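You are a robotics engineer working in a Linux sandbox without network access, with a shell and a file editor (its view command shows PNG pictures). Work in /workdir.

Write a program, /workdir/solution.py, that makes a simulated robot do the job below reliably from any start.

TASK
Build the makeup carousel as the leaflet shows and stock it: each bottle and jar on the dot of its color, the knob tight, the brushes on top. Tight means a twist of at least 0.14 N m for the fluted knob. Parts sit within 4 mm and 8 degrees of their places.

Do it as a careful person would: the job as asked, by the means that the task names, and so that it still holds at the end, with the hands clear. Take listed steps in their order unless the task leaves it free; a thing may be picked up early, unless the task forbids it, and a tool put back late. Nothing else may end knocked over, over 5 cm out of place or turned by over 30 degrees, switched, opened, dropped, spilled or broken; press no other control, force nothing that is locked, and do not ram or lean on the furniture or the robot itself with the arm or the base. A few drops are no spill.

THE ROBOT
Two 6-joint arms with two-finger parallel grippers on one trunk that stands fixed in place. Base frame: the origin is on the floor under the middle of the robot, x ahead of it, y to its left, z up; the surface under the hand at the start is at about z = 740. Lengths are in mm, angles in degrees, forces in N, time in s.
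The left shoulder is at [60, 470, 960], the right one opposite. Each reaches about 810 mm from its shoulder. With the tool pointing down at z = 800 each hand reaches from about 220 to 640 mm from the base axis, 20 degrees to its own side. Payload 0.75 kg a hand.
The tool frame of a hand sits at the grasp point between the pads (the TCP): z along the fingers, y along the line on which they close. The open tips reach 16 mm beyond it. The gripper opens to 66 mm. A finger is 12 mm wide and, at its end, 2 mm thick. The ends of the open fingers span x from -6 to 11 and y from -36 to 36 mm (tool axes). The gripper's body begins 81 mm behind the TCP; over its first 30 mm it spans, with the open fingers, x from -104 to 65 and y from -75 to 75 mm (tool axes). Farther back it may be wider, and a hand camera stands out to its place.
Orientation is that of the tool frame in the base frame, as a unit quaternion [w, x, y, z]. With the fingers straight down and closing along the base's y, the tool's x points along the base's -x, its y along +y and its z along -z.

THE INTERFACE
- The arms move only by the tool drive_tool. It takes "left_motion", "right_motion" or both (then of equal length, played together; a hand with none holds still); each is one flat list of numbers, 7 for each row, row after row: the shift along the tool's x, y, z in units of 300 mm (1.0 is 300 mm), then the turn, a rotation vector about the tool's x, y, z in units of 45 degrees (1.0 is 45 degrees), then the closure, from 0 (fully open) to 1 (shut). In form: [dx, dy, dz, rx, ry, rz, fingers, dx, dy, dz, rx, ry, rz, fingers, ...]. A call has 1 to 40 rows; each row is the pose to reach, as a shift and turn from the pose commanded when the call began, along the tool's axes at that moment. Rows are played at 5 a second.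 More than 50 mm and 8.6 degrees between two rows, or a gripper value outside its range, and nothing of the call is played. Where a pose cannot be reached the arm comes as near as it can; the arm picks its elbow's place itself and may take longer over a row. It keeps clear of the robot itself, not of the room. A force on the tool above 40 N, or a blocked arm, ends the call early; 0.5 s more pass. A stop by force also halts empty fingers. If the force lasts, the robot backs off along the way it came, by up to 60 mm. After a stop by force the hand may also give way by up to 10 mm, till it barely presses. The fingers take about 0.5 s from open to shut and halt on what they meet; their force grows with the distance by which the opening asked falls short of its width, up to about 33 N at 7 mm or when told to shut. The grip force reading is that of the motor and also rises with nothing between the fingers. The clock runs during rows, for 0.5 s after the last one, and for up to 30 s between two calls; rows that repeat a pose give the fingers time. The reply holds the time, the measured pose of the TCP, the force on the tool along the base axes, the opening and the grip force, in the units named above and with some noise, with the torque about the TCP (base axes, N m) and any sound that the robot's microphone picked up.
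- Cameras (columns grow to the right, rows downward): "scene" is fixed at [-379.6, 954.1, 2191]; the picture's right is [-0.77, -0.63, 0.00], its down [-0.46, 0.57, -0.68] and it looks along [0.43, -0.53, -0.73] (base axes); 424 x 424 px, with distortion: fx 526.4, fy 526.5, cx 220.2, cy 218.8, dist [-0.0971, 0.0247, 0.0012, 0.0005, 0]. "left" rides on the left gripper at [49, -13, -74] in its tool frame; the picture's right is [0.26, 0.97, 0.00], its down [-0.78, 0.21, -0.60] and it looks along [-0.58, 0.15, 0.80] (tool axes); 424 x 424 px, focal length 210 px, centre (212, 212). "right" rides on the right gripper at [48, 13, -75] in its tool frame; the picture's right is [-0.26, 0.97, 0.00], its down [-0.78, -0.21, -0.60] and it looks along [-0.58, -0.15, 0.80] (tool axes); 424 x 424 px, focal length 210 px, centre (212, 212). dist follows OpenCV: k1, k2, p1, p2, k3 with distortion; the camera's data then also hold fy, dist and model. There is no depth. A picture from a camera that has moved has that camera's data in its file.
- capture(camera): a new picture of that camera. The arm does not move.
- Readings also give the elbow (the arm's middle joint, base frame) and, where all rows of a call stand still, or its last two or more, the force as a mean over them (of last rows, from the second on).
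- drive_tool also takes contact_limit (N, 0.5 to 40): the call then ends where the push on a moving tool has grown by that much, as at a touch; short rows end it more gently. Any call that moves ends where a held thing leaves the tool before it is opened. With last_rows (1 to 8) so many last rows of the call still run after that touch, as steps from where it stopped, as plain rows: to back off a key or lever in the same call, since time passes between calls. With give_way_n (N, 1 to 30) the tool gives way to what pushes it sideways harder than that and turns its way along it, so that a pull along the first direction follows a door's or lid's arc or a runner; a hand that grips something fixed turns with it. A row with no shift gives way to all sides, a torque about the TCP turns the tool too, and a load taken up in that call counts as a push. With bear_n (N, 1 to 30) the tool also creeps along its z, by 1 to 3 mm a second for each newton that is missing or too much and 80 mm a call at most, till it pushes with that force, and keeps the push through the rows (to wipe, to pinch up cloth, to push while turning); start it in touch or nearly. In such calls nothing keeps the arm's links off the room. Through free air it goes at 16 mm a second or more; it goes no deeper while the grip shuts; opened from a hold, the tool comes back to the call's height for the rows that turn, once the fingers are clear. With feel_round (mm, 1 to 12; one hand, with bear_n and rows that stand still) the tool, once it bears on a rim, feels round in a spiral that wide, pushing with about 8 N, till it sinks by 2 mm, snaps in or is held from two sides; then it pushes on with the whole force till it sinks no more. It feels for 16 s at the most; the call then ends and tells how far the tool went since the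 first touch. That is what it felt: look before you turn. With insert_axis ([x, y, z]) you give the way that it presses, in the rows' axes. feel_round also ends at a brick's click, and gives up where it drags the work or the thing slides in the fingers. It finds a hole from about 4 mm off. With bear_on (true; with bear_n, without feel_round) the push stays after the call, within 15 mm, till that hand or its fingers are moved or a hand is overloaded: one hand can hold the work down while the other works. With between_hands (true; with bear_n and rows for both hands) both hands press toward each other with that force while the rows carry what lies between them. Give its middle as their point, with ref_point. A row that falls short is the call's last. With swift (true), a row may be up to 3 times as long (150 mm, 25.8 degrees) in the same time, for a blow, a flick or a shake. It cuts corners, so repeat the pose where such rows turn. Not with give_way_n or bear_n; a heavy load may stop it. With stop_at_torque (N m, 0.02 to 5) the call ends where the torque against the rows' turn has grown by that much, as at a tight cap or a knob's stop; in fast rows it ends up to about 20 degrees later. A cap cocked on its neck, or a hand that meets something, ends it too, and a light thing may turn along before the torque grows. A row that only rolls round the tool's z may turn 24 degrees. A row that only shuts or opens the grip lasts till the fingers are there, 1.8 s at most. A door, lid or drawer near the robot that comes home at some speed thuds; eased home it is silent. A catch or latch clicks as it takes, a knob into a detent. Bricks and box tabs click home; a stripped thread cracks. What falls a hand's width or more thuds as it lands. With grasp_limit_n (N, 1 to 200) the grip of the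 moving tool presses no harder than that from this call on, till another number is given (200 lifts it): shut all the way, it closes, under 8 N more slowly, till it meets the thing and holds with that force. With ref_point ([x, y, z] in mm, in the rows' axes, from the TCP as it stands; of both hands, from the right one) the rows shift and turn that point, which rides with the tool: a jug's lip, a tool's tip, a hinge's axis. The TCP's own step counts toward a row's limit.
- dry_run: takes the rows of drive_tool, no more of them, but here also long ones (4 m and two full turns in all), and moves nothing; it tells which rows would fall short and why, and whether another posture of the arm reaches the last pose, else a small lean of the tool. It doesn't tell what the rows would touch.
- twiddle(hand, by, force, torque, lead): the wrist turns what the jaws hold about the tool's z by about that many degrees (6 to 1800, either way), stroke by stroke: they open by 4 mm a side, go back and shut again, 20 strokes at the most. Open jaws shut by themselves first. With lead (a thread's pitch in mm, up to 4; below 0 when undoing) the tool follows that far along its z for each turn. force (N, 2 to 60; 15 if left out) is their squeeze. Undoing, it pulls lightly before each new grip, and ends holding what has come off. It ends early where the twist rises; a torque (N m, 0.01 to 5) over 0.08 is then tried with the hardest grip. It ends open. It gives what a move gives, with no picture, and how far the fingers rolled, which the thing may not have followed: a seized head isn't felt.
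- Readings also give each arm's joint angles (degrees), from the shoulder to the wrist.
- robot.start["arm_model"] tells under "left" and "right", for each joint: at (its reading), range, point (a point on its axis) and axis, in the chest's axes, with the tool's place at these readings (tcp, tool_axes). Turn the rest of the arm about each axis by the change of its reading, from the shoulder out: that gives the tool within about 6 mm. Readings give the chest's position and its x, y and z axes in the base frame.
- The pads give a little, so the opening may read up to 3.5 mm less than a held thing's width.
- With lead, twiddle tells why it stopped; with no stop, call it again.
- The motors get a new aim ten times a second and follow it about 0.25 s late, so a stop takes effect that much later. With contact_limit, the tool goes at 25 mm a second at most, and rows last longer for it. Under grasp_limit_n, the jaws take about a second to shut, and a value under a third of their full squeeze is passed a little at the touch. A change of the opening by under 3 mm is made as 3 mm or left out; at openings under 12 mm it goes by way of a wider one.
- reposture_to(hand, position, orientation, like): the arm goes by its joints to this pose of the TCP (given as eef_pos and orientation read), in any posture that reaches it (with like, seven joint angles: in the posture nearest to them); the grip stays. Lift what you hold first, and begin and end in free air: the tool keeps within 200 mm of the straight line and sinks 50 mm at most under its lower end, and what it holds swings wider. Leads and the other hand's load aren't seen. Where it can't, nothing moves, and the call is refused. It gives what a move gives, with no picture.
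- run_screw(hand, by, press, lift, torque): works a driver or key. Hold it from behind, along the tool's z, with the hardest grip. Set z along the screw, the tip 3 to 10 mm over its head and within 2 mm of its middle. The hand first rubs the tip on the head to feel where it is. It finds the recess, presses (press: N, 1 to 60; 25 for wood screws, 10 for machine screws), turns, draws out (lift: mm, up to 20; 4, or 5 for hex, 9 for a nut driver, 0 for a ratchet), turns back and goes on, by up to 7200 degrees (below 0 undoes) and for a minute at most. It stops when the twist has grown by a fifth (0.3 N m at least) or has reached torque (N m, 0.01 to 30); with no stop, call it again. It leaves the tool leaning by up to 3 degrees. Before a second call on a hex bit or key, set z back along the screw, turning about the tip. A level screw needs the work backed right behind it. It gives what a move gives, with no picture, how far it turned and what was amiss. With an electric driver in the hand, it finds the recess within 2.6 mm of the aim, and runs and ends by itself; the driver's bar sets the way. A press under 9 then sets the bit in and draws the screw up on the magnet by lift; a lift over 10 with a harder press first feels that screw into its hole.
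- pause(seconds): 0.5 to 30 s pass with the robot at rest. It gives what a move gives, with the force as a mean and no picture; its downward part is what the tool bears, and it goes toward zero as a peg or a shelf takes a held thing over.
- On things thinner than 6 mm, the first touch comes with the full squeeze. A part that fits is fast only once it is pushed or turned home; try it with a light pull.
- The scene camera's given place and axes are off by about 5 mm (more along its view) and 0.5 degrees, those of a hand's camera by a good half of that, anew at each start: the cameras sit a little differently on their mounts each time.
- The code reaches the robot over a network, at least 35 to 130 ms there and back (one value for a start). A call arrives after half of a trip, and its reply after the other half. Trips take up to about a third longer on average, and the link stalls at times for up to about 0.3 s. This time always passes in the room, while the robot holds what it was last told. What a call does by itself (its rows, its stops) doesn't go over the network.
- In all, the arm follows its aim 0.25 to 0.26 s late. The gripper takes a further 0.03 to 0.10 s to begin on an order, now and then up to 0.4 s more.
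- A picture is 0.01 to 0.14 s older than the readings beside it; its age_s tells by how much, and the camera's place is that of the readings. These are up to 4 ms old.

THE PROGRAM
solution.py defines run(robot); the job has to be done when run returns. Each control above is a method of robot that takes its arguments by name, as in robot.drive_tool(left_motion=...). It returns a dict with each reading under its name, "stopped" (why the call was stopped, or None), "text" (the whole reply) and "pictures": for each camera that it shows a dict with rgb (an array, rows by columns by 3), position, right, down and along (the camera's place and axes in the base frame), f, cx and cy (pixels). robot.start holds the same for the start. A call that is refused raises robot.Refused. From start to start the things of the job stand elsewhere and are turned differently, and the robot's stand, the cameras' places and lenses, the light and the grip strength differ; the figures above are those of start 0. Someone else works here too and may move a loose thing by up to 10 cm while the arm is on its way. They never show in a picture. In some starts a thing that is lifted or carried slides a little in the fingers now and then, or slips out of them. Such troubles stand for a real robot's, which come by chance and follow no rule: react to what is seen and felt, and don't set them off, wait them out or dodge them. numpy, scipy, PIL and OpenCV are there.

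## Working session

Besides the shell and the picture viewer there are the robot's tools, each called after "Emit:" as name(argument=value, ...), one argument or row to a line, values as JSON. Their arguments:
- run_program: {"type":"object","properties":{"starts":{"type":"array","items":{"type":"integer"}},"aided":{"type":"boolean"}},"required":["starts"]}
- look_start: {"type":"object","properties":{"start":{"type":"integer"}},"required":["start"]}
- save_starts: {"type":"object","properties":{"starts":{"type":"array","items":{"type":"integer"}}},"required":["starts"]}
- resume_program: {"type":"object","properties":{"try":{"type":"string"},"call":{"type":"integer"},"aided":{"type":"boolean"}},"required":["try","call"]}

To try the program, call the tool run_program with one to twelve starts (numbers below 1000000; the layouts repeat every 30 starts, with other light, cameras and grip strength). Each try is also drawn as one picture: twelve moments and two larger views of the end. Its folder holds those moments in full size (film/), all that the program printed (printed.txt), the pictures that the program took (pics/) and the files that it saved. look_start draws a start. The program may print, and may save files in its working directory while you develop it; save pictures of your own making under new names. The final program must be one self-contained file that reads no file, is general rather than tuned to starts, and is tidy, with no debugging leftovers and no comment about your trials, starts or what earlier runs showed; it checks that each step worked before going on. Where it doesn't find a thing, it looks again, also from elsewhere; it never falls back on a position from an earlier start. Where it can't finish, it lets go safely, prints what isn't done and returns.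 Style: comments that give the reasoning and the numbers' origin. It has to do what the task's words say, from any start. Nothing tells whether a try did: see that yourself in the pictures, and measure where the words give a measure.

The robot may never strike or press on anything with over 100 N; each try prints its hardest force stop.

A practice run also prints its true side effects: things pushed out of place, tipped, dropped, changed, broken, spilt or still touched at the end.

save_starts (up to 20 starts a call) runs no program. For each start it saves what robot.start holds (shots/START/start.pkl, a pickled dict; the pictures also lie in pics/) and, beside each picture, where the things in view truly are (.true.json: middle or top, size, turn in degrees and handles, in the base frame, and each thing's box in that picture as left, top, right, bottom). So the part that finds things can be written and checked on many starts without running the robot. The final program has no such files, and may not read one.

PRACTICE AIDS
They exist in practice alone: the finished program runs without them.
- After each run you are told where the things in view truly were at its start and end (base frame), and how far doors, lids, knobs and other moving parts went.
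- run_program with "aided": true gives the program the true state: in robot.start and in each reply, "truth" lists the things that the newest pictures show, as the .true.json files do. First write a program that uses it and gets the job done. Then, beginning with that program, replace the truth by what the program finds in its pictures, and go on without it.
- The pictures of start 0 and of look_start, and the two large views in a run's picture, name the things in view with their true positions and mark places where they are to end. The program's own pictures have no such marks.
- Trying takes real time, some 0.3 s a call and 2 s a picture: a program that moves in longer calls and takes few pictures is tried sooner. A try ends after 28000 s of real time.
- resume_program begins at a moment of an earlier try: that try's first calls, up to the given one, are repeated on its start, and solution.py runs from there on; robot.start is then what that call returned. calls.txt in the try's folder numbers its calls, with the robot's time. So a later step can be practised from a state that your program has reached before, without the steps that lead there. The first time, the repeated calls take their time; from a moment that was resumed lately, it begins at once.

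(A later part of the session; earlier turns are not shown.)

```bash
cd /workdir; cat src/l_job.py
```

```text
# -------------------------------------------------------------------------------- the job

COMFORT = 4.0   # plans that cost more are at the edge of the reach: the thing is moved nearer first
THREAD = 6.9    # how far above the deck the knob rests on the stud before it is turned
STROKE = 150    # how far the wrist rolls each way to turn the knob
TIGHT = 0.2     # N m: the 0.14 that is asked for, and twice the error of the wrist's measure


class Job(Hands):
    """The steps of the leaflet."""

    def __init__(self, robot):
        super().__init__(robot)
        self.tight = False

    def persist(self, step, thing, *details):
        """Does a step; after a trouble, puts things in order, looks again and tries anew."""
        for attempt in range(7):
            try:
                if attempt:
                    self.recover(thing, attempt)
                return step(thing, *details)
            except Trouble as trouble:
                print("Try %d with the %s: %s." % (attempt + 1, thing.name, trouble))
                self.seen()
        raise Trouble("the %s would not go into its place" % thing.name)

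    def recover(self, thing, attempt):
        for arm in self.arms:
            # A divider is hard to put back, so every other time it stays in the hand.
            if not (arm.grips and thing.home and attempt % 2):
                self.empty(arm)
        loose = thing.parent if thing.parent and thing.parent is getattr(thing.home, "host", None) else thing
        if loose.parent is None and not self.find_again(loose):
            raise Trouble("the %s is not to be found" % loose.name)

    def empty(self, arm):
        """Frees a hand, whether it still has its load or has lost it."""
        thing = arm.held
        if thing and not arm.grips:
            if thing.home and norm(thing.spot - thing.home.T[:2, 3]) < 30:
                self.release(arm, thing.home.T, thing.home.host)
            else:
                self.release(arm, upright(*thing.spot, TABLE_Z, yaw_of(thing.T)))
        elif thing and thing.home:
            self.insert(arm, thing.home)
        elif thing:
            seats = (seat for seat in self.planner.parking(thing, arm, arm) if self.planner.best_turn(arm, seat))
            seat = next(seats, None)
            if seat is None:
                raise Trouble("there is no place to put the " + thing.name)
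            self.set_down(arm, seat)

    def stow(self, thing, seat=None):
        """Puts a thing elsewhere on the table; with a seat, where an arm can take it on to that."""
        way = self.planner.stowage(thing, seat)
        if way is None:
            # Its nearest neighbour may be what hems it in.
            others = [t for t in self.world.loose() if t is not thing and t.kind not in (FOOT, EMPTY_RACK)]
            for other in sorted(others, key=lambda t: norm(t.spot - thing.spot) - t.kind.radius)[:2]:
                if self.planner.stowage(other):
                    self.persist(self.stow, other)
                    break
            raise Trouble("there is no way to move the " + thing.name)
        plan, parking = way
        self.log("stow", thing.name, plan.arm.side, round(plan.cost, 1), parking.T[:2, 3], round(180 - lean_of(plan.grasp)))
        self.pick(thing, plan)
        self.set_down(plan.arm, parking)

    def prepare(self, thing, seat):
        """A plan that takes a thing to a seat, after standing it up or moving it nearer if need be."""
        for _ in range(2):
            if thing.lies:
                self.stow(thing, seat)
        plan = None if thing.lies else self.planner.plan(thing, seat)
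        if thing.parent is None and (plan is None or plan.cost > COMFORT):
            self.stow(thing, seat)
            plan = self.planner.plan(thing, seat)
        if plan is None:
            raise Trouble("neither arm can bring the %s to its place" % thing.name)
        self.log("plan", thing.name, plan.arm.side, round(plan.cost, 1), round(180 - lean_of(plan.grasp)))
        return plan

    def place_foot(self, foot):
        """Clears a site that both arms reach well, and slides the foot there."""
        spot, blockers = self.planner.site()
        for thing in blockers:
            self.persist(self.stow, thing)
        if norm(spot - foot.spot) > 1:
            seat = Seat(None, upright(*spot, TABLE_Z))
            plan = self.planner.plan(foot, seat, lift=30)
            if plan is None:
                raise Trouble("neither arm can move the foot")
            arm = plan.arm
            self.pick(foot, plan)
            try:
                # An outstretched arm cannot lift it, but takes off some of its weight.
                seat = self.planner.best_turn(arm, seat, lift=30) or seat
                arm.line(raised(arm.T, 4), 4, free=False)
                arm.line(self.at(arm, seat, 4), 7, free=False)
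                arm.line(self.at(arm, seat, 0), 4, free=False)
                self.log("slid", offset(seat.T, foot.T), arm.reply[arm.side + "_force"])
            finally:
                self.release(arm, upright(*foot.spot, TABLE_Z, yaw_of(foot.T)))
            if not self.spot(foot, arm.look(), 8) or norm(spot - foot.spot) > 15:
                raise Trouble("the foot has not come along")
        self.planner.keep_clear = [(foot.spot, TURNTABLE.radius + 25)]

    def check_foot(self, arm, foot):
        """Looks at the foot with the arm whose load is going to hide it."""
        if not self.spot(foot, self.view(arm, foot.T[:3, 3], 260), 8):
            if not self.find_again(foot):
                raise Trouble("the foot is not to be found")
            self.persist(self.place_foot, foot)
            raise Trouble("the foot had been moved")

    def fit(self, thing, seat):
        """Takes a thing, from wherever it is, into its seat, and checks that it is there."""
        arm = thing.parent if thing.parent in self.arms else self.planner.nearer_arm(thing.spot)
        if thing.seat is None:
            if arm.held is None:
                plan = self.prepare(thing, seat)
                arm = plan.arm
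                if seat.guide.kind is FOOT and thing.parent is None:
                    self.check_foot(arm, seat.guide)
                self.pick(thing, plan)
            thing.seat = self.insert(arm, seat)
        self.check_seated(arm, thing)

    def check_seated(self, arm, thing):
        seat, amiss = thing.seat, []
        watcher = arm if self.other(arm).skew is None else self.other(arm)
        for turned in (None, 60, -60, 0):
            picture = watcher.look() if turned is None else self.view(arm, thing.ball[0], 210, turned)
            verdict = self.see_seated(thing, picture)
            if verdict is True:
                return
            amiss += [] if verdict is None else [verdict]
        thing.seat = None
        if len(amiss) > 1:
            thing.put(amiss[-1], seat.host)
            raise Trouble("the %s does not sit right" % thing.name)
        thing.put(upright(*thing.spot, TABLE_Z))
        if self.find_again(thing):
            raise Trouble("the %s has fallen onto the table" % thing.name)
        thing.seat = seat
        thing.put(seat.T, seat.host)
        print("The %s was put in its place, but cannot be made out there." % thing.name)

    def fit_all(self, things, seats):
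        """Fills seats with things that are all alike."""
        things, seats = list(things), list(seats)
        while things:
            plans = [[self.planner.plan(thing, seat) for seat in seats] for thing in things]
            costs = np.array([[plan.cost if plan else 100 for plan in row] for row in plans])
            # Of the best pairing, the hardest pair that has a plan goes first, while there is room.
            i, j = max(zip(*linear_sum_assignment(costs)), key=lambda pair: costs[pair] % 100)
            thing = things.pop(i)
            self.persist(self.fit, thing, seats.pop(j))
            self.mark(thing.name)

    def pockets(self, turntable):
        """The pocket for each kind of bottle and jar, by the colour of its dot."""
        tints = self.world.dot_colours([p for arm in self.arms for p in self.gauge(arm, turntable)])
        if any(tint is None for tint in tints):
            raise Trouble("not all dots are to be seen")
        self.log("dots", np.array(tints).ravel())
        seats = {}
        for kinds in (JARS, LACQUERS, [PERFUME], FOUNDATIONS):
            order = [i for i, (_, name) in enumerate(POCKETS) if kinds[0].name.endswith(name)]
            if len(order) == 2:
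                # 1 if the two dots differ just as the two paints do, -1 if the other way round.
                paints = np.subtract(*(PAINTS[kind.name.split()[0]] for kind in kinds))
                sign = (tints[order[0]] - tints[order[1]]) @ paints / (paints @ paints)
                self.log("order", round(sign, 2))
                if abs(sign) < 0.3:
                    raise Trouble("two dots look alike")
                order = order if sign > 0 else order[::-1]
            for kind, i in zip(kinds, order):
                seats[kind] = Seat(turntable, upright(*POCKETS[i][0], FLOOR), kind.period, POCKET_TOP - FLOOR, turntable)
        return seats

    @contextlib.contextmanager
    def braced(self, arm):
        """An arm pinches a divider meanwhile, so that the carousel cannot turn."""
        divider, grasp = self.planner.brace(arm)
        self.travel(arm, divider.T @ grasp @ pose((0, 0, -70)))
        arm.open_to(OPEN)
        self.spot(self.world.one(TURNTABLE), arm.look())
        arm.open_to(BRACE_GAP)
        try:
            arm.line(divider.T @ grasp @ pose((0, 0, -25)), 10)
            arm.line(divider.T @ grasp, 6)
            arm.settle(divider.T @ grasp, PAD, (2, 2, 3, 3, 3, 3), 2)
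            arm.shut()
            self.log("brace", arm.gap, 180 - lean_of(grasp))
            if not 1.2 < arm.gap < 6:
                raise Trouble("the fingers missed the divider")
            yield
        finally:
            arm.open_to(BRACE_GAP)
            arm.line(divider.T @ grasp @ pose((0, 0, -70)), 10)

    def knob_height(self, knob, picture):
        """Sees how far above the deck the knob is on its stud."""
        deck, fits = knob.parent, []
        # Screwing down in a hand that stays put, the knob may draw the column and the deck up.
        seen = picture.camera @ self.world.sight(deck, picture, 4, (5, 5, 3, 0.5, 0.5, 4)).T
        deck.slide(seen)
        for height in (-1, 3, THREAD):
            knob.local = upright(0, 0, DECK_FLOOR + height)
            fits.append(self.world.sight(knob, picture, 1, (0.5, 0.5, 2, 0.5, 0.5, 5)))
        fit = max(fits, key=evidence)
        z = (picture.camera @ fit.T)[2, 3]
        knob.local = upright(0, 0, z - deck.T[2, 3])
        self.log("knob", round(z - seen[2, 3] - DECK_FLOOR, 1), round(fit.match, 2), round(seen[2, 3] - deck.T[2, 3], 1))
        if fit.match < 0.5:
            raise Trouble("the knob is not on its stud")
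        return z - seen[2, 3] - DECK_FLOOR

    def stroke(self, arm, friction, step):
        """Turns the knob as far as the wrist goes. Returns whether it has become tight."""
        twists = [0]
        while arm.aim[5] < STROKE:
            # Once it bears on the deck, the twist grows by up to 0.025 N m a degree.
            angle = min(arm.aim[5] + (4 if twists[-1] > 0.07 else step), STROKE + 8)
            twists.append(arm.roll(angle) - friction)
            self.log("twist", round(arm.aim[5]), round(twists[-1], 2))
            # A weak grip may slip before it gets to TIGHT, and then keeps its twist a long way.
            if min(twists[-2:]) > TIGHT or min(twists[-6:]) > TIGHT - 0.035:
                return True
        return False

    def tighten(self, knob):
        helper, arm = self.arms

        def on_knob(above):
            q = arm.reading_for(leaning(carry(knob.T, UP * (KNOB.grip.points[0][2] + PAD[2] + above)), 0, 0))
            return arm.calibration.tool(np.r_[q[:5], -STROKE])

        self.park(arm)
        with self.braced(helper):
            self.travel(arm, on_knob(45))
            arm.open_to(KNOB.grip.width + 18)
            try:
                friction = np.median([arm.roll(angle - STROKE) for angle in range(10, 80, 10)])
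                self.log("friction", round(friction, 3))
                arm.roll(-STROKE)
                height = self.knob_height(knob, arm.look())
                arm.line(on_knob(0), 8)
                for _ in range(16):   # twice as many strokes as the thread is long
                    arm.settle(on_knob(0), PAD * (0, 0, 1), (1.7, 1.7, 3, 1.5, 1.5, 10), 3)
                    arm.shut()
                    tight = self.stroke(arm, friction, 43 if height > 2.5 else 12)
                    arm.roll(arm.q[5])
                    if tight:   # this seats the column, in case it was drawn up
                        arm.line(raised(arm.T, -4), 4, free=False)
                        arm.relax()
                    arm.open_to(KNOB.grip.width + 14)
                    arm.roll(-STROKE)
                    height = self.knob_height(knob, arm.look())
                    if tight and height < 1.5:
                        knob.seat, self.tight = knob.seat._replace(local=knob.local), True
                        return
                raise Trouble("the knob does not get tight")
            finally:
                arm.open_to(KNOB.grip.width + 14)
                arm.line(raised(arm.T, 45), 12)
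                self.park(arm)

    def find_kit(self):
        for aside in (0, 20, -20):
            try:
                return self.survey(aside)
            except Trouble as trouble:
                print("Looking over the table: %s." % trouble)
        raise Trouble("the kit is not all to be found")

    def build(self):
        self.find_kit()
        self.mark("survey")
        one, every = self.world.one, self.world.all
        foot, turntable, column, deck = one(FOOT), one(TURNTABLE), one(COLUMN), one(DECK)
        self.persist(self.place_foot, foot)
        self.mark("foot")
        self.fit_all(every(RING), [Seat(foot, upright(0, 0, 14), 0, 37, foot, 2.6)])
        # Turned so that the left hand can later hold a divider with an easy wrist.
        yaw = heading(SHOULDER["left"][:2] - foot.spot) - 52 - yaw_of(foot.T)
        self.fit_all([turntable], [Seat(foot, upright(0, 0, 26, yaw), 90, 25, foot, 2.6)])
        for kind, seat in self.persist(self.pockets, turntable).items():
            self.fit_all(every(kind), [seat])
        self.fit_all([column], [Seat(turntable, upright(0, 0, FLOOR), 90, 32, turntable)])
        self.fit_all(every(DIVIDER), [Seat(turntable, upright(0, 0, 0, yaw) @ upright(60.5, 0, FLOOR), 360, 100, turntable)
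                                      for yaw in range(0, 360, 90)])
        self.fit_all([deck], [Seat(column, upright(0, 0, 102), 90, 5, turntable)])
        self.fit_all(every(KNOB), [Seat(deck, upright(0, 0, DECK_FLOOR + THREAD), 0, 7.2, deck)])
        self.persist(self.tighten, one(KNOB))
        self.mark("tight")
        self.fit_all(every(BRUSH), [Seat(deck, upright(*at, DECK_FLOOR), 0, 13, deck) for at in CUPS])
        for brush in every(BRUSH):   # a hand may have brushed against one of the earlier ones
            self.persist(self.fit, brush, brush.seat)

    def leave(self):
        """Empties both hands and takes them clear."""
        for arm in self.arms:
            try:
                self.empty(arm)
            except Trouble:
                if arm.held:   # straight down, onto whatever is there
                    with contextlib.suppress(Trouble):
                        self.lower(arm, Seat(None, pose((*arm.held.spot, TABLE_Z), arm.held.T[:3, :3])))
                    self.release(arm, arm.held.T)
        for arm in self.arms:
            if self.world.table:
                self.park(arm)

    def undone(self):
        """What is not done yet."""
        parts = [t.name for t in self.world.things if t.seat is None and t.kind not in (FOOT, EMPTY_RACK)]
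        return ["the %s is not in its place" % name for name in parts] + ["the knob is not tight"] * (not self.tight)


def run(robot):
    job = Job(robot)
    for phase in (job.build, job.leave):
        try:
            phase()
        except Trouble as trouble:
            print("Giving up: %s." % trouble)
    print("Not done: " + "; ".join(job.undone()) + "." if job.undone() else "The carousel is built and stocked.")
```

```bash
cd /workdir; cat src/a_head.py src/b_shape.py src/c_parts.py
```

```text
"""Builds and stocks the makeup carousel.

Units are mm, degrees and N. Poses are 4x4 matrices in the base frame unless a name says
otherwise; a part's own frame has its origin in the middle of its underside, z up.
"""
import collections
import contextlib
import functools
import itertools

import cv2
import numpy as np
from scipy.optimize import linear_sum_assignment
from scipy.spatial.transform import Rotation

TABLE_Z = 740.0
UP = np.array([0.0, 0.0, 1.0])


# ------------------------------------------------------------------------------ geometry

def turn(axis, degrees):
    """Rotation matrix about axis 0, 1 or 2."""
    c, s = np.cos(np.radians(degrees)), np.sin(np.radians(degrees))
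    i, j = (axis + 1) % 3, (axis + 2) % 3
    R = np.eye(3)
    R[i, i], R[i, j], R[j, i], R[j, j] = c, -s, s, c
    return R


def pose(position=(0, 0, 0), R=None):
    T = np.eye(4)
    T[:3, 3] = position
    if R is not None:
        T[:3, :3] = R
    return T


def upright(x, y, z, yaw=0.0):
    return pose((x, y, z), turn(2, yaw))


def inverse(T):
    return pose(-T[:3, :3].T @ T[:3, 3], T[:3, :3].T)


def carry(T, points):
    return np.asarray(points, float) @ T[:3, :3].T + T[:3, 3]


def nudge(d):
    """The pose for a shift d[:3] and a rotation vector d[3:] in degrees."""
    return pose(d[:3], cv2.Rodrigues(np.radians(np.asarray(d[3:], float)))[0])


def offset(A, B):
    """The d for which A @ nudge(d) is B."""
    D = inverse(A) @ B
    return np.r_[D[:3, 3], Rotation.from_matrix(D[:3, :3]).as_rotvec(degrees=True)]


def transfer(T):
    """The matrix that turns a nudge of the frame T into the same nudge of the frame T is given in."""
    R, (x, y, z) = T[:3, :3], np.radians(T[:3, 3])
    return np.block([[R, np.array([[0, -z, y], [z, 0, -x], [-y, x, 0]]) @ R], [np.zeros((3, 3)), R]])


def firmness(spreads, about=np.eye(4)):
    """Inverse covariance of a part's pose, from six spreads that hold in the frame `about` of it."""
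    A = transfer(inverse(about)) / np.array(spreads, float)[:, None]
    return A.T @ A


def shifted(T, by):
    return pose(by) @ T


def raised(T, by):
    return shifted(T, UP * by)


def spun(T, degrees, pivot=None):
    """The pose T, turned about the vertical through a point (its own origin, if none is given)."""
    pivot = T[:3, 3] if pivot is None else np.asarray(pivot, float)
    return upright(*pivot, degrees) @ shifted(T, -pivot)


def unturned(T):
    """The frame at the origin of T that has the base's axes, given in the frame T."""
    return pose(R=T[:3, :3].T)


def yaw_of(T):
    return np.degrees(np.arctan2(T[1, 0], T[0, 0]))


def lean_of(T):
    return np.degrees(np.arccos(np.clip(T[2, 2], -1, 1)))


def wrap(angle, period=360.0):
    return (angle + period / 2) % period - period / 2


def heading(v):
    return np.degrees(np.arctan2(v[1], v[0]))


def norm(v):
    return float(np.linalg.norm(v))


def unit(v):
    v = np.asarray(v, float)
    return v / np.maximum(np.linalg.norm(v, axis=-1, keepdims=True), 1e-9)


# -------------------------------------------------------------------------------- shapes

# What is known of the colour on the inner side of an edge, as a direction in RGB.
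CUES = collections.defaultdict(lambda: (0, 0, 0), white=(1, 1, 1), black=(-1, -1, -1), red=(1, -1, 0),
                               pink=(1, -1, 0), teal=(-1, 1, 0), blue=(-1, 0, 1), purple=(0, -1, 1),
                               **dict.fromkeys(("gold", "yellow", "tan", "brown", "bristle"), (1, 0, -1)))


class Shape:
    """A part as the camera sees it: points on its edges, and painted solids that can hide them."""

    def __init__(self, spacing=1.93):
        self.spacing = spacing
        self.marks = np.zeros((0, 9))   # point, tangent (the inner side on its left), cue
        self.flanks = []
        self.solids = []

    def _mark(self, points, tangents, paint):
        columns = np.broadcast_arrays(points, tangents, np.array(CUES[paint], float))
        self.marks = np.vstack([self.marks, np.hstack(columns)])

    def line(self, a, b, paint=None):
        a, b = np.array(a, float), np.array(b, float)
        n = max(1, round(norm(b - a) / self.spacing))
        self._mark(a + np.outer((np.arange(n) + 0.5) / n, b - a), unit(b - a), paint)

    def loop(self, corners, z, paint=None, hole=False):
        corners = list(corners[::-1] if hole else corners)
        for a, b in zip(corners, corners[1:] + corners[:1]):
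            self.line((*a, z), (*b, z), paint)

    def circle(self, r, z, paint=None, at=(0, 0), hole=False):
        n = max(10, round(2 * np.pi * r / self.spacing))
        a = np.arange(n) * 2 * np.pi / n
        ring = np.c_[np.cos(a), np.sin(a), 0 * a]
        self._mark(ring * r + (*at, z), np.cross(UP, ring) * (-1 if hole else 1), paint)

    def flank(self, r0, z0, r1, z1, paint=None, at=(0, 0)):
        """The outline of a cone's or cylinder's side, which moves with the viewpoint."""
        self.flanks.append((r0, z0, r1, z1, CUES[paint], np.array([*at, 0.0])))

    def solid(self, paint, outer, bore=None):
        self.solids.append((paint, outer, bore))

    def barrel(self, paint, r, z0, z1, at=(0, 0), bore=None):
        self.flank(r, z0, r, z1, paint, at)
        self.solid(paint, prism(polygon(r, at), z0, z1), bore and prism(polygon(bore * 1.01, at), z0 - 1, z1 + 1))

    def block(self, paint, corners, z0, z1):
        self.loop(corners, z1)
        for c in corners:
            self.line((*c, z0), (*c, z1))
        self.solid(paint, prism(corners, z0, z1))

    def edges(self, eye):
        """All edge points for a viewpoint in the part's frame, hidden ones included."""
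        marks, below = [self.marks], None
        for r0, z0, r1, z1, cue, at in self.flanks:
            e = eye - at
            slope = (r1 - r0) / (z1 - z0)
            spread = np.arccos(np.clip((r0 + slope * (e[2] - z0)) / max(norm(e[:2]), 1e-6), -1, 1))
            n = max(1, round((z1 - z0) / self.spacing))
            t = (np.arange(n)[:, None] + 0.5) / n
            for way in (1, -1):
                angle = np.arctan2(e[1], e[0]) + way * spread
                out = np.array([np.cos(angle), np.sin(angle), 0])
                a, b = at + out * r0 + UP * z0, at + out * r1 + UP * z1
                # Seen from inside the cone's shadow, the side has no outline.
                tangent = unit(b - a) * way * (0.15 < spread < np.pi - 0.15)
                marks.append(np.hstack(np.broadcast_arrays(a + t * (b - a), tangent, np.array(cue, float))))
                if below and below[:2] == (r0, z0):   # between two sides, it runs along their ridge
                    angles = np.arctan2(e[1], e[0]) + way * np.arange(below[2], spread, self.spacing / r0)
                    ring = np.c_[np.cos(angles), np.sin(angles), 0 * angles]
                    marks.append(np.c_[at + ring * r0 + UP * z0, np.cross(UP, ring), np.tile(cue, (len(ring), 1))])
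            below = (r1, z1, spread)
        return np.vstack(marks)

    def cast(self, points, eye, margin=0.0):
        """For each point, the solid that the eye sees on the way to it (-1 for none) and how far
        that is along the way from the point (0) to the eye (1)."""
        which, where = np.full(len(points), -1), np.zeros(len(points))
        for k, (_, outer, bore) in enumerate(self.solids):
            near, far = crossing(outer, points, eye, -margin)
            i = np.flatnonzero(far > near)
            if bore is not None and len(i):
                enter, leave = crossing(bore, points[i], eye, margin)
                far[i] = np.where(leave < far[i], far[i], np.minimum(enter, far[i]))
            seen = far > np.maximum(near, where)
            which[seen], where[seen] = k, far[seen]
        return which, where

    def hides(self, points, eye):
        return self.cast(points, eye, 0.2)[0] >= 0

    def distance(self, points):
        """How far each point lies outside the part, at the least."""
        return np.min([outside(outer, points) if bore is None else
                       np.maximum(outside(outer, points), -outside(bore, points))
                       for _, outer, bore in self.solids], 0)


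def polygon(r, at=(0, 0)):
    n = 24 if r < 40 else 48
    a = np.arange(n) * 2 * np.pi / n
    return np.c_[np.cos(a), np.sin(a)] * r + at


def rectangle(length, width, at=(0, 0), yaw=0):
    corners = np.array([(-1, -1), (1, -1), (1, 1), (-1, 1)]) * (length / 2, width / 2) + at
    return corners @ turn(2, yaw)[:2, :2].T


def prism(corners, z0, z1, R=np.eye(3)):
    """A convex prism as rows (normal, distance) of its faces; corners run anticlockwise."""
    corners = np.asarray(corners, float)
    sides = unit(np.roll(corners, -1, 0) - corners)
    normals = np.c_[sides[:, 1], -sides[:, 0], 0 * sides[:, 0]]
    distances = np.r_[(normals[:, :2] * corners).sum(1), z1, -z0]
    return np.c_[np.vstack([normals, UP, -UP]) @ R.T, distances]


def outside(faces, points):
    return (points @ faces[:, :3].T - faces[:, 3]).max(1)


def crossing(faces, points, eye, margin):
    """From where to where (0 to 1) the way from each point to the eye is inside a convex solid."""
    start = points @ faces[:, :3].T - faces[:, 3] - margin
    fall = start - (faces[:, :3] @ eye - faces[:, 3] - margin)
    t = start / np.where(np.abs(fall) < 1e-9, 1e-9, fall)
    entering = fall > -1e-9
    return np.where(entering, t, 0).max(1).clip(0), np.where(entering, 1, t).min(1).clip(None, 1)


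# --------------------------------------------------------------------------------- parts
# All sizes were measured in close-up pictures of the hand cameras.

def foot_shape():
    s = Shape(2.93)
    s.circle(72.5, 14)
    s.solid("gold", prism(polygon(72.5), 0, 14))
    s.barrel("steel", 8, 14, 49)
    s.circle(5.4, 52)
    return s


def ring_shape():
    s = Shape()
    s.barrel("steel", 28, 1, 12, bore=8.55)
    s.circle(28, 1)
    s.circle(28, 12)
    s.circle(8.55, 12, hole=True)
    return s


# The turntable's pockets: the middle, the kind of thing that fits, and the pocket's turn.
POCKETS = [((36.55, 72.6), "jar"), ((72.6, 36.55), "jar"), ((72.6, -36.55), "lacquer"), ((36.55, -72.6), "lacquer"),
           ((-54.1, -56.0), "perfume"), ((-36.55, 72.6), "foundation"), ((-72.6, 36.55), "foundation")]
FLOOR, POCKET_TOP = 5.0, 19.0   # heights on the turntable


def turntable_shape():
    s = Shape(2.93)
    s.circle(113, 20.2, "white")
    s.circle(109.25, 20.2, "white", hole=True)
    s.solid("white", prism(polygon(113), 0, 20.2), prism(polygon(109.9), FLOOR - 0.5, 99))
    for at, kind in POCKETS:
        if kind in ("jar", "lacquer"):
            inner, outer = (20.65, 23.75) if kind == "jar" else (15.5, 18.65)
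            s.circle(outer, POCKET_TOP, "white", at)
            s.circle(inner, POCKET_TOP - 1, "white", at, hole=True)
            outer, inner = polygon(outer, at), polygon(inner * 1.01, at)
        else:
            sizes = ((48.0, 25.3), (55.0, 32.8)) if kind == "perfume" else ((29.3, 29.3), (36.9, 36.9))
            inner, outer = (rectangle(*size, at) for size in sizes)
            s.loop(outer, POCKET_TOP, "white")
            s.loop(inner, POCKET_TOP - 1, "white", hole=True)
        s.solid("white", prism(outer, FLOOR, POCKET_TOP), prism(inner, 0, 99))
        s.circle(10.8, FLOOR + 0.3, "black", at)
    for yaw, y in itertools.product(range(0, 360, 90), (4.8, -4.8)):
        wall = rectangle(24.5, 1.85, (97.2, y), yaw)
        s.loop(wall, 20.3, "white")
        s.solid("white", prism(wall, FLOOR, 20.3))
    s.loop(rectangle(24, 24), 36.2)
    s.solid("white", prism(rectangle(24, 24), FLOOR, 36.2))
    return s


def jar_shape(paint):
    s = Shape()
    s.barrel(paint, 19.9, 3, 28.5)
    s.circle(19.9, 3, paint)
    s.circle(19.8, 28.5)
    s.barrel(None, 20.1, 28.5, 39.5)   # the lid's side mirrors whatever is near
    s.solid("steel", prism(polygon(20.1), 39.5, 40))
    s.circle(20.1, 40)
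    return s


def lacquer_shape(paint):
    s = Shape()
    s.barrel(paint, 15, 1, 37)
    s.circle(15, 1, paint)
    s.circle(15, 37)
    s.solid(paint, prism(polygon(11), 37, 40))
    s.barrel("black", 8.08, 41.7, 74)
    s.circle(8.08, 41.7, "black")
    s.circle(8.08, 74)
    return s


def bottle_shape(paint, length, width, shoulder, cap, top):
    s = Shape()
    s.block(paint, rectangle(length, width), 1, shoulder)
    s.loop(rectangle(length, width), 1, paint)
    s.barrel(cap, 9.2, shoulder, top)
    s.circle(9.2, top)
    return s


def column_shape():
    s = Shape()
    s.block("white", rectangle(32, 32), 0, 102.3)
    s.loop(rectangle(32, 32), 0)
    s.block("white", rectangle(16, 16), 102.3, 106.3)
    s.barrel("steel", 4, 106.3, 122)
    s.circle(4, 122)
    for yaw, y in itertools.product(range(0, 360, 90), (3.9, -3.9)):
        s.block("white", rectangle(7, 3.2, (19.5, y), yaw), 0, 98)
    return s


PLATE = np.array([(-44, 0), (44, 0), (44, 50), (7.9, 100), (-44, 100)], float)   # x and z; tall side at -x


def add_divider(s, T=np.eye(4)):
    for y in (-2, 2):
        corners = carry(T, np.insert(PLATE, 1, y, axis=1))
        for a, b in zip(corners, np.roll(corners, -1, 0)):
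            s.line(a, b)
    faces = prism(PLATE, -2, 2, T[:3, :3] @ turn(0, 90))
    faces[:, 3] += faces[:, :3] @ T[:3, 3]
    s.solid("pink", faces)
    return s


RACK_SLOTS = [upright(0, 42 - 28 * i, 4, 180 * i) for i in range(4)]


def rack_shape(dividers=()):
    s = Shape(2.93)
    s.block("rack", rectangle(104.3, 116.4), 0, 19.75)
    s.loop(rectangle(104.3, 116.4), 0)
    for slot in RACK_SLOTS:
        s.loop(rectangle(90, 5.5, slot[:2, 3]), 19.75, hole=True)
    for T in dividers:
        add_divider(s, T)
    return s


CUPS = [48.3 * turn(2, 45 + 90 * i)[:2, 0] for i in range(4)]
DECK_FLOOR = 6.9


def deck_shape():
    s = Shape(2.93)
    s.circle(69, 1, "pink")
    s.circle(69.5, DECK_FLOOR)
    s.loop(rectangle(16.8, 16.8), DECK_FLOOR, hole=True)
    s.solid("pink", prism(polygon(69.5), 0, DECK_FLOOR), prism(rectangle(16.8, 16.8), -1, 9))
    for at in CUPS:
        s.barrel("pink", 15.7, DECK_FLOOR, 19.2, at, bore=12.4)
        s.circle(15.4, 20.7, at=at)
        s.circle(12.4, 19.9, at=at, hole=True)
    return s


def knob_shape():
    s = Shape(1.47)
    s.barrel(None, 8.7, 0, 20)   # the hub and the flutes mirror whatever is near
    s.circle(8.7, 0)
    s.barrel(None, 14.7, 20, 34)
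    s.circle(14.4, 20)
    s.solid("gold", prism(polygon(11.9), 34, 37))
    s.circle(11.9, 37)
    return s


def brush_shape():
    s = Shape()
    s.barrel("black", 11.5, 1.2, 30.7)
    s.circle(11.5, 1.2, "black")
    s.barrel(None, 11.8, 30.7, 41.3)   # the ferrule mirrors whatever is near
    s.circle(11.8, 30.7)
    s.circle(11.9, 41.3)
    head = ((11.5, 41.3), (15.9, 56), (17.3, 61.5), (14.9, 68.5))
    for low, high in zip(head, head[1:]):
        s.flank(*low, *high, "bristle")
    s.circle(*head[-1])
    for r, z0, z1 in ((11.5, 41.3, 48), (13.5, 48, 56), (15.9, 56, 65), (14.9, 65, 68.5)):
        s.solid("bristle", prism(polygon(r), z0, z1))
    return s


# A finger's corners in the tool's frame, y counted from half the gap: the four of its tip,
# then the same four at its root (near the camera or far, inner or outer).
FINGER = np.array([(7.1, 0.6, 17.1), (-2.8, 0.6, 17.1), (7.1, 3.6, 17.1), (-2.8, 3.6, 17.1),
                   (23, 7.9, -54), (-29, 7.9, -54), (20.6, 36.7, -54), (-29, 30, -54)])


def fingers(gap):
    return [(FINGER + (0, gap / 2, 0)) * (1, way, 1) for way in (1, -1)]


def fingers_shape(gap):
    """The edges with which the open fingers stand out against the room."""
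    s = Shape(1.47)
    for way, c in zip((1, -1), fingers(gap)):
        run = [c[2] + 0.38 * (c[6] - c[2]), c[2], c[0], c[1], c[1] + 0.8 * (c[5] - c[1])][::way]
        for a, b in zip(run, run[1:]):
            if norm(a - b) > 5:
                s.line(a, b, "black")
    return s


@functools.cache
def hand_balls(side, gap):
    """Balls (middle and radius, in the tool's frame) that fill a hand, up to its wrist."""
    share = np.linspace(0, 1, 12)[:, None, None] ** 1.5
    edges = np.vstack([(c[:4] + share * (c[4:] - c[:4])).reshape(-1, 3) for c in fingers(gap)])
    body = ([(0, y, -83, 23) for y in np.linspace(-56, 56, 7)]   # the rail
            + [(x, way * (gap / 2 + 20), -54, 17) for x in (-12, 8) for way in (1, -1)]   # the fingers' roots
            + [(54, 13 * MIRROR[side], -80, 16), (-80, -8, -120, 28), (-80, 8, -120, 28)]   # cameras
            + [(0, 0, z, 38) for z in (-125, -160, -200)])
    return np.vstack([np.c_[edges, np.zeros(len(edges))], body])
```

```bash
cd /workdir; cat src/d_view.py src/g_arm.py
```

```text
# ------------------------------------------------------------------------------ pictures

FAINTEST_EDGE = 4.0   # grey levels a pixel: about twice what the grain makes
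EDGE_NOISE = 0.8      # px; neighbouring points err together, so more than one point's scatter

# Each paint's log(R/G), log(B/G) and log brightness, less those of the table top, which takes
# out a camera's cast and exposure.
GREY = np.array([0.09, 0.11])
PAINTS = {"table": (0, 0, -0.05), "white": (0.09, 0.11, 0.1), "steel": (0.09, 0.12, 0.1), "black": (0.09, 0.08, -1.2),
          "gold": (0.29, -0.33, -0.1), "pink": (0.37, 0.16, 0), "rack": (0.17, 0.14, -0.2),
          "red": (0.95, 0.12, -0.6), "purple": (0.37, 0.68, -0.45), "yellow": (0.21, -0.6, -0.4),
          "teal": (-0.52, 0.04, -0.55), "blue": (-0.25, 0.41, -0.15), "tan": (0.27, -0.145, -0.1),
          "brown": (0.43, -0.23, -0.7), "bristle": (0.38, -0.08, -0.4)}

# A fitted pose, its inverse covariance, the share of the visible outline that lies on edges,
# and the share of the outline that is visible.
Fit = collections.namedtuple("Fit", "T info match visible")


def evidence(fit):
    """How much speaks for a fit. About a quarter of any outline finds edges by chance."""
    return fit.visible * (fit.match - 0.25)


def tint(rgb):
    logs = np.log(np.asarray(rgb, np.float32) + 4)
    return np.stack([logs[..., 0] - logs[..., 1], logs[..., 2] - logs[..., 1], logs.mean(-1)], -1)


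def likeness(tints, paint):
    """From 0 to 1, how well tints (relative to the table's) go with a paint."""
    if paint == "ground":   # the table, or the robot's black plate behind it
        return np.maximum(likeness(tints, "table"), 0.6 * likeness(tints, "black"))
    ideal = np.array(PAINTS[paint], np.float32)
    off = tints - ideal
    if paint == "black":
        return np.clip((-0.5 - tints[..., 2]) / 0.4, 0, 1) * (np.abs(off[..., :2]).max(-1) < 0.25)
    # Gloss, shade and blur change a paint's saturation and brightness much more than its hue.
    depth = norm(ideal[:2] - GREY)
    x, y = unit(ideal[:2] - GREY) if depth > 0.05 else (1, 0)
    miss = (((off[..., 0] * x + off[..., 1] * y) / (0.04 + 0.45 * depth ** 1.5)) ** 2
            + ((off[..., 1] * x - off[..., 0] * y) / (0.04 + 0.07 * depth)) ** 2 + (off[..., 2] / 0.6) ** 2)
    return 1 / (1 + (miss / 2) ** 2)


class Picture:
    """One picture of a hand camera, with the arm's calibration and its joint readings then."""

    def __init__(self, data, calibration, q):
        self.data, self.calibration, self.q = data, calibration, q
        self.skew = np.eye(4)   # a correction of the camera's place
        self.focal = data["f"]
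        # The given centre counts from the picture's corner, arrays from the first pixel's middle.
        self.centre = np.array([data["cx"], data["cy"]]) - 0.5
        self.smooth = self.blurred(0.6)
        self.open = np.ones(self.smooth.shape[:2], bool)

    def blurred(self, by):
        return cv2.GaussianBlur(np.asarray(self.data["rgb"], np.float32), (0, 0), by)

    @property
    def camera(self):
        return self.skew @ self.calibration.tool(self.q) @ self.calibration.mount()

    def slopes(self):
        soft = self.blurred(1.0)
        return (np.stack([cv2.Sobel(soft, -1, 1, 0), cv2.Sobel(soft, -1, 0, 1)], -1) / 8).astype(np.float16)

    def tints(self):
        soft = self.blurred(1.0)
        tints = tint(soft)
        red, blue = tints[..., 0], tints[..., 1]
        green = self.open & (np.abs(red + blue + 0.25) < 0.12) & (np.abs(red - blue - 0.08) < 0.32)
        tints -= np.median(tints[green], 0) if green.sum() > 500 else np.float32((-0.04, -0.2, 4.85))
        # An overexposed pixel has lost the camera's cast along with its colour.
        tints[(soft.min(-1) > 215) & (soft.max(-1) > 243)] = PAINTS["white"]
        return tints

    def cover_fingers(self, gap):
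        covered = np.zeros(self.open.shape, np.uint8)
        covered[-40:] = 1   # the gripper's rail
        for corners in fingers(gap):
            pixels = self.project(carry(inverse(self.calibration.mount()), corners))
            cv2.fillConvexPoly(covered, cv2.convexHull(np.rint(pixels).astype(np.int32)), 1)
        self.open = cv2.dilate(covered, np.ones((5, 5), np.uint8)) == 0

    def project(self, points):
        return points[..., :2] / np.maximum(points[..., 2:], 1.0) * self.focal + self.centre

    def rays(self, pixels):
        flat = (np.asarray(pixels, float) - self.centre) / self.focal
        return np.concatenate([flat, np.ones_like(flat[..., :1])], -1)

    def shows(self, pixels):
        i = np.rint(pixels).astype(int)
        size = np.array(self.open.shape[::-1])
        inside = ((i >= 3) & (i < size - 3)).all(-1)
        i = np.clip(i, 0, size - 1)
        return inside & self.open[i[..., 1], i[..., 0]]

    def sample(self, pixels):
        pixels = pixels.astype(np.float32)
        return cv2.remap(self.smooth, pixels[..., 0], pixels[..., 1], cv2.INTER_CUBIC, borderMode=cv2.BORDER_REPLICATE)

    def outline(self, marks, T):
        """Pixels and inward normals of edge points of a part at T (in the camera's frame)."""
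        points = carry(T, marks[:, :3])
        pixels = self.project(points)
        run = self.project(points + marks[:, 3:6] @ T[:3, :3].T) - pixels
        return pixels, unit(run)[:, ::-1] * (1, -1), np.linalg.norm(run, axis=1) * points[:, 2] / self.focal

    def visible(self, shape, T, others=(), most=4000):
        """Which of a shape's edge points this picture shows; others are (shape, pose) in the way."""
        eye = inverse(T)[:3, 3]
        marks = shape.edges(eye)
        marks = marks[::1 + len(marks) // most]
        pixels, _, length = self.outline(marks, T)
        seen = self.shows(pixels) & (length > 0.12) & (carry(T, marks[:, :3])[:, 2] > 15)
        for other, where in [(shape, T), *others]:
            i = np.flatnonzero(seen)
            back = inverse(where)
            seen[i] = ~other.hides(carry(back @ T, marks[i, :3]), back[:3, 3])
        return marks, seen

    def edge_strength(self, pixels, normals, cues, steps):
        """Colour slope across each edge at the given steps along its normal."""
        along = normals[:, ::-1] * (1, -1)
        grid = pixels[:, None] + np.r_[steps[0] - 0.5, steps, steps[-1] + 0.5][:, None] * normals[:, None]
        colour = sum(self.sample(grid + k * along[:, None]) for k in (-1, 0, 1)) / 3
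        slope = colour[:, 2:] - colour[:, :-2]
        agrees = (slope * cues[:, None]).sum(-1) >= 0
        return np.linalg.norm(slope, axis=-1) * agrees

    def nearest_edges(self, pixels, normals, cues, reach):
        """How far along each normal the likeliest edge lies, and its strength (0 for none)."""
        steps = np.arange(-np.ceil(reach) - 0.5, np.ceil(reach) + 0.6, 0.5)
        s = self.edge_strength(pixels, normals, cues, steps)
        before, here, after = s[:, :-2], s[:, 1:-1], s[:, 2:]
        peak = (here >= before) & (here > after) & (here > FAINTEST_EDGE)
        merit = peak * np.sqrt(here) * np.exp(-0.5 * (steps[1:-1] / (0.6 * reach)) ** 2)
        row, k = np.arange(len(s)), merit.argmax(1)
        a, b, c = before[row, k], here[row, k], after[row, k]
        fine = np.clip(0.25 * (a - c) / np.minimum(a - 2 * b + c, -1e-6), -0.25, 0.25)
        return steps[1:-1][k] + fine, b * peak[row, k]

    def fit(self, shape, T, prior, others=(), reaches=(4, 3, 2.5, 2, 1.5, 1.5), start=None):
        """Slides a shape onto the picture's edges; prior is the firmness of the expected pose T."""
        expected, T = T, T if start is None else start
        for i, reach in enumerate(reaches):
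            if i % 3 == 0:
                marks, seen = self.visible(shape, T, others)
                marks = marks[seen]
            if len(marks) < 12:
                return Fit(T, np.zeros((6, 6)), 0.0, 0.0)
            pixels, normals, _ = self.outline(marks, T)
            points = carry(T, marks[:, :3])
            # Close up, the shapes' own errors of about 0.6 mm are more than a pixel.
            slack = np.clip(0.6 * self.focal / points[:, 2], 0.9, 1.8)
            reach = max(reach, np.median(slack) + 0.6)
            gaps, strength = self.nearest_edges(pixels, normals, marks[:, 6:], reach)
            pull = np.c_[normals, -(normals * points[:, :2]).sum(1) / points[:, 2]] * self.focal / points[:, 2:]
            pull = pull @ T[:3, :3]
            J = np.c_[pull, np.radians(np.cross(marks[:, :3], pull))]
            step, back = np.zeros(6), offset(T, expected)
            for _ in range(3):
                miss = gaps - J @ step
                weight = np.minimum(strength / 15, 1) / (1 + (miss * 4 / reach) ** 2) / EDGE_NOISE ** 2
                info = J.T @ (J * weight[:, None])
                step = np.linalg.solve(info + prior, J.T @ (weight * gaps) + prior @ back)
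            T = T @ nudge(step)
        return Fit(T, info, float(np.mean((strength > 0) & (np.abs(miss) < slack))), len(marks) / len(seen))

    def search(self, shape, guesses, span, others=()):
        """Slides each guess by up to span pixels onto the most edges. Returns (score, pose) of each."""
        results = []
        for T in guesses:
            marks, seen = self.visible(shape, T, others, most=400)
            marks = marks[seen]
            if len(marks) < 12:
                results.append((0.0, T))
                continue
            pixels, normals, _ = self.outline(marks, T)
            grid = np.rint(pixels).astype(int)[:, :, None] + np.arange(-span, span + 1)
            grid = np.clip(grid, 0, len(self.open) - 1)
            slope = np.einsum("nvuck,nk->nvuc", self.slopes[grid[:, 1, :, None], grid[:, 0, None, :]], normals)
            agrees = np.einsum("nvuc,nc->nvu", slope, marks[:, 6:]) >= 0
            score = (np.minimum(np.linalg.norm(slope, axis=-1), 12) * agrees).mean(0)
            v, u = np.unravel_index(score.argmax(), score.shape)
            results.append((score.max(), self.slid(T, pixels.mean(0), (u - span, v - span))))
        return results

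    def slid(self, T, pixel, by):
        """The pose T, swung about the camera so that its picture moves by so many pixels."""
        swing = np.cross(unit(self.rays(pixel)), unit(self.rays(np.add(pixel, by))))
        return nudge(np.r_[0, 0, 0, np.degrees(swing)]) @ T


# -------------------------------------------------------------------------------- motion

OPEN = 66.0
PAD = np.array([1.5, 0.0, 8.0])   # the middle of the pads, in the tool's frame
STIFFNESS = np.array([0.75, 4.6, 4.0, 1.4, 0.65, 0.18])   # N m for a degree between aim and reading
# Friction: by how many degrees each joint's aim leads its reading at rest (row 0), while it
# moves up (row 1) and while it moves down (row -1), and how much a short move of it scatters.
LEAD = np.array([[0, -0.15, 0, 0, 0, 0], [0.1, 0.95, 0.45, 0.35, 0.22, 0.2], [-0.1, 0.15, -0.45, -0.35, -0.22, -0.2]])
SHOULDER_LEAD = (0, -0.1, -0.22)   # in the same rows: what each N m of the arm's own weight adds
SHOULDER_LIMIT = 11.6   # N m of weight; under more, the shoulder does not rise
SCATTER = np.array([0.06, 0.15, 0.15, 0.2, 0.13, 0.15])


class Trouble(Exception):
    """A step did not work; the message says how."""


class Arm:
    """One arm. It takes true poses, and makes up for its readings' errors and its friction."""

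    def __init__(self, robot, side):
        self.robot, self.side = robot, side
        self.calibration = Calibration(side)
        self.closure = 0.0
        self.held = None
        self.skew = None   # while it watches the other hand: what makes the two see things alike
        self.note(robot.start)
        self.aim = self.q.copy()
        self.bias = np.zeros(6)   # what the last moves needed on top of LEAD

    def note(self, reply):
        self.reply = reply
        self.q = read_joints(self.side, reply)
        self.gap = reply[self.side + "_finger_gap"]

    @property
    def T(self):
        return self.calibration.tool(self.q)

    @property
    def mass(self):
        return self.held.kind.mass if self.held else 0.0

    def balls(self, q, gap):
        """Balls that fill the hand and the forearm."""
        T, joints = self.calibration.tool(q), chain(self.side, self.calibration.true_joints(q))[1]
        hand = hand_balls(self.side, round(gap))
        forearm = np.c_[np.linspace(joints[3], joints[2], 8), np.full(8, 40)]
        return np.vstack([np.c_[carry(T, hand[:, :3]), hand[:, 3]], forearm])

    def reading_for(self, T):
        q = self.calibration.reading_for(T)
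        if q is None:
            raise Trouble("the %s arm cannot reach there" % self.side)
        return q

    def lead(self, q, ways):
        weight = gravity_load(self.side, q)
        lead = LEAD[ways, np.arange(6)] + self.bias - (gravity_load(self.side, q, self.mass) - weight) / STIFFNESS
        lead[1] = min(lead[1] + SHOULDER_LEAD[ways[1]] * weight[1], 69.8 - q[1])   # its range ends at 70
        return lead

    def play(self, aims, **options):
        """Plays joint aims as rows. Returns False if the robot ended the call early."""
        # Within the limits for a row. Under a heavy load, haste reads as a force and stops the call.
        steps, longest = [self.aim], 40 if self.mass < 0.2 else 16
        for aim in aims:
            d = offset(chain(self.side, steps[-1])[0], chain(self.side, aim)[0])
            rolls = np.array_equal(steps[-1][:5], aim[:5])
            n = 1 + int(max(norm(d[:3]) / longest, norm(d[3:]) / (16 if rolls else 7.5)))
            steps += list(np.linspace(steps[-1], aim, n + 1)[1:])
        # Twenty rows turn by less than half a circle, so their rotation vectors stay unambiguous.
        for first in range(1, len(steps), 20):
            start, batch = chain(self.side, self.aim)[0], steps[first:first + 20]
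            rows = [np.r_[offset(start, chain(self.side, aim)[0]) / np.repeat((300, 45), 3), self.closure]
                    for aim in batch]
            try:
                self.note(self.robot.drive_tool(**{self.side + "_motion": np.ravel(rows).tolist()}, **options))
            except self.robot.Refused as refusal:
                raise Trouble("a move was refused (%s)" % refusal)
            if self.reply["stopped"] or "out of reach" in self.reply["text"]:
                self.take_aim()
                return False
            self.aim = batch[-1]
        return True

    def take_aim(self):
        """Rows count from the commanded pose. Where a call has left that unknown, this sets it."""
        self.aim = self.q.copy()
        reading = [self.reply[self.side + name] for name in ("_eef_pos", "_orientation", "_joint angles")]
        with contextlib.suppress(self.robot.Refused):
            self.note(self.robot.reposture_to(hand=self.side, **dict(zip(("position", "orientation", "like"), reading))))

    @property
    def grips(self):
        # The pads give by up to 3.5 mm, and by 1.3 mm on the thin dividers.
        return self.held is not None and self.gap > max(self.held.kind.grip.width - 5, 1.2)

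    def track(self, readings, free=True):
        """Leads the joints through a list of readings. In free air, it learns from how they follow."""
        aims, before, ways, runs, self.skew = [], self.q, np.zeros(6, int), np.zeros(6), None
        for q in readings:
            step = np.where(np.abs(q - before) > 0.03, q - before, 0)
            runs = np.where(step * ways < 0, 0, runs) + np.abs(step)
            ways = np.where(step != 0, np.sign(step).astype(int), ways)
            before = before + step
            aims.append(q + self.lead(q, ways))
        finished = self.play(aims + aims[-1:])
        if self.held and not self.grips:
            raise Trouble("the %s slipped out of the fingers" % self.held.name)
        if not finished:
            raise Trouble("the %s arm was stopped" % self.side)
        if free:
            self.bias += 0.5 * np.clip(readings[-1] - self.q, -1, 1) * (ways != 0)

    def straight(self, A, B, step):
        """Readings along the straight way between two poses, with a gentle start and end."""
        d = offset(A, B)
        n = 2 + int(1.5 * max(norm(d[:3]) / step, norm(d[3:]) / 7))
        return [self.reading_for(A @ nudge(d * share)) for share in eased(n)]

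    def line(self, T, step=25, free=True):
        self.track(self.straight(self.T, T, step), free)

    def settle(self, T, point, spreads, tries=8):
        """Corrects until a point that rides with the tool is where it would be with the tool at T,
        to within spreads (shifts and turns in the base's axes). Returns the miss in their units."""
        frame = pose(point, T[:3, :3].T)
        for attempt in range(tries + 1):
            miss = offset(self.T @ frame, T @ frame) / spreads
            if norm(miss) < 1 or attempt == tries:
                return norm(miss)
            J = transfer(inverse(frame)) @ jacobian(self.side, self.q) / np.array(spreads)[:, None]
            # Each joint that moves adds its scatter, so as few as possible are to move.
            offers = []
            for chosen in itertools.product((0, 1), repeat=6):
                A = J * chosen
                step = np.linalg.solve(A.T @ A + np.eye(6) / 4, A.T @ miss)
                offers.append((norm(miss - A @ step) ** 2 + norm(A * SCATTER) ** 2, step))
            self.track([self.q + min(offers[1:], key=lambda offer: offer[0])[1]])

    def roll(self, angle):
        """Rolls the downward hand to an angle. Returns the twist (N m) that the wrist then bears,
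        its own friction included: the mean of what its lag and the torque reading tell."""
        for step in np.linspace(self.aim[5], angle, 2 + int(abs(angle - self.aim[5]) / 160))[1:]:
            if not self.play([np.r_[self.aim[:5], step]] * 2):
                raise Trouble("the %s wrist was stopped" % self.side)
        return ((self.aim[5] - self.q[5]) * STIFFNESS[5] + self.reply[self.side + "_torque"][2]) / 2

    def open_to(self, gap):
        if abs(self.closure - (1 - min(gap, OPEN) / OPEN)) > 0.01:
            self.closure = 1 - min(gap, OPEN) / OPEN
            self.play([self.aim] * 2)

    def shut(self):
        self.closure = 1.0
        self.play([self.aim] * 2, grasp_limit_n=200)

    def relax(self):
        """Stops pressing on what the hand has met."""
        self.play([self.q + self.lead(self.q, np.zeros(6, int))] * 2)

    def look(self):
        picture = Picture(self.robot.capture(camera=self.side)["pictures"][self.side], self.calibration, self.q)
        picture.cover_fingers(self.gap)
        if self.skew is not None:
            picture.skew = self.skew
        return picture


def eased(n):
    return (1 - np.cos(np.pi * np.arange(1, n + 1) / n)) / 2


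def swing(a, b):
    """Readings between two postures, by the joints."""
    n = 2 + int(1.5 * np.max(np.abs(b - a) / (4, 4, 5, 7, 7, 7)))
    return [a + (b - a) * share for share in eased(n)]
```

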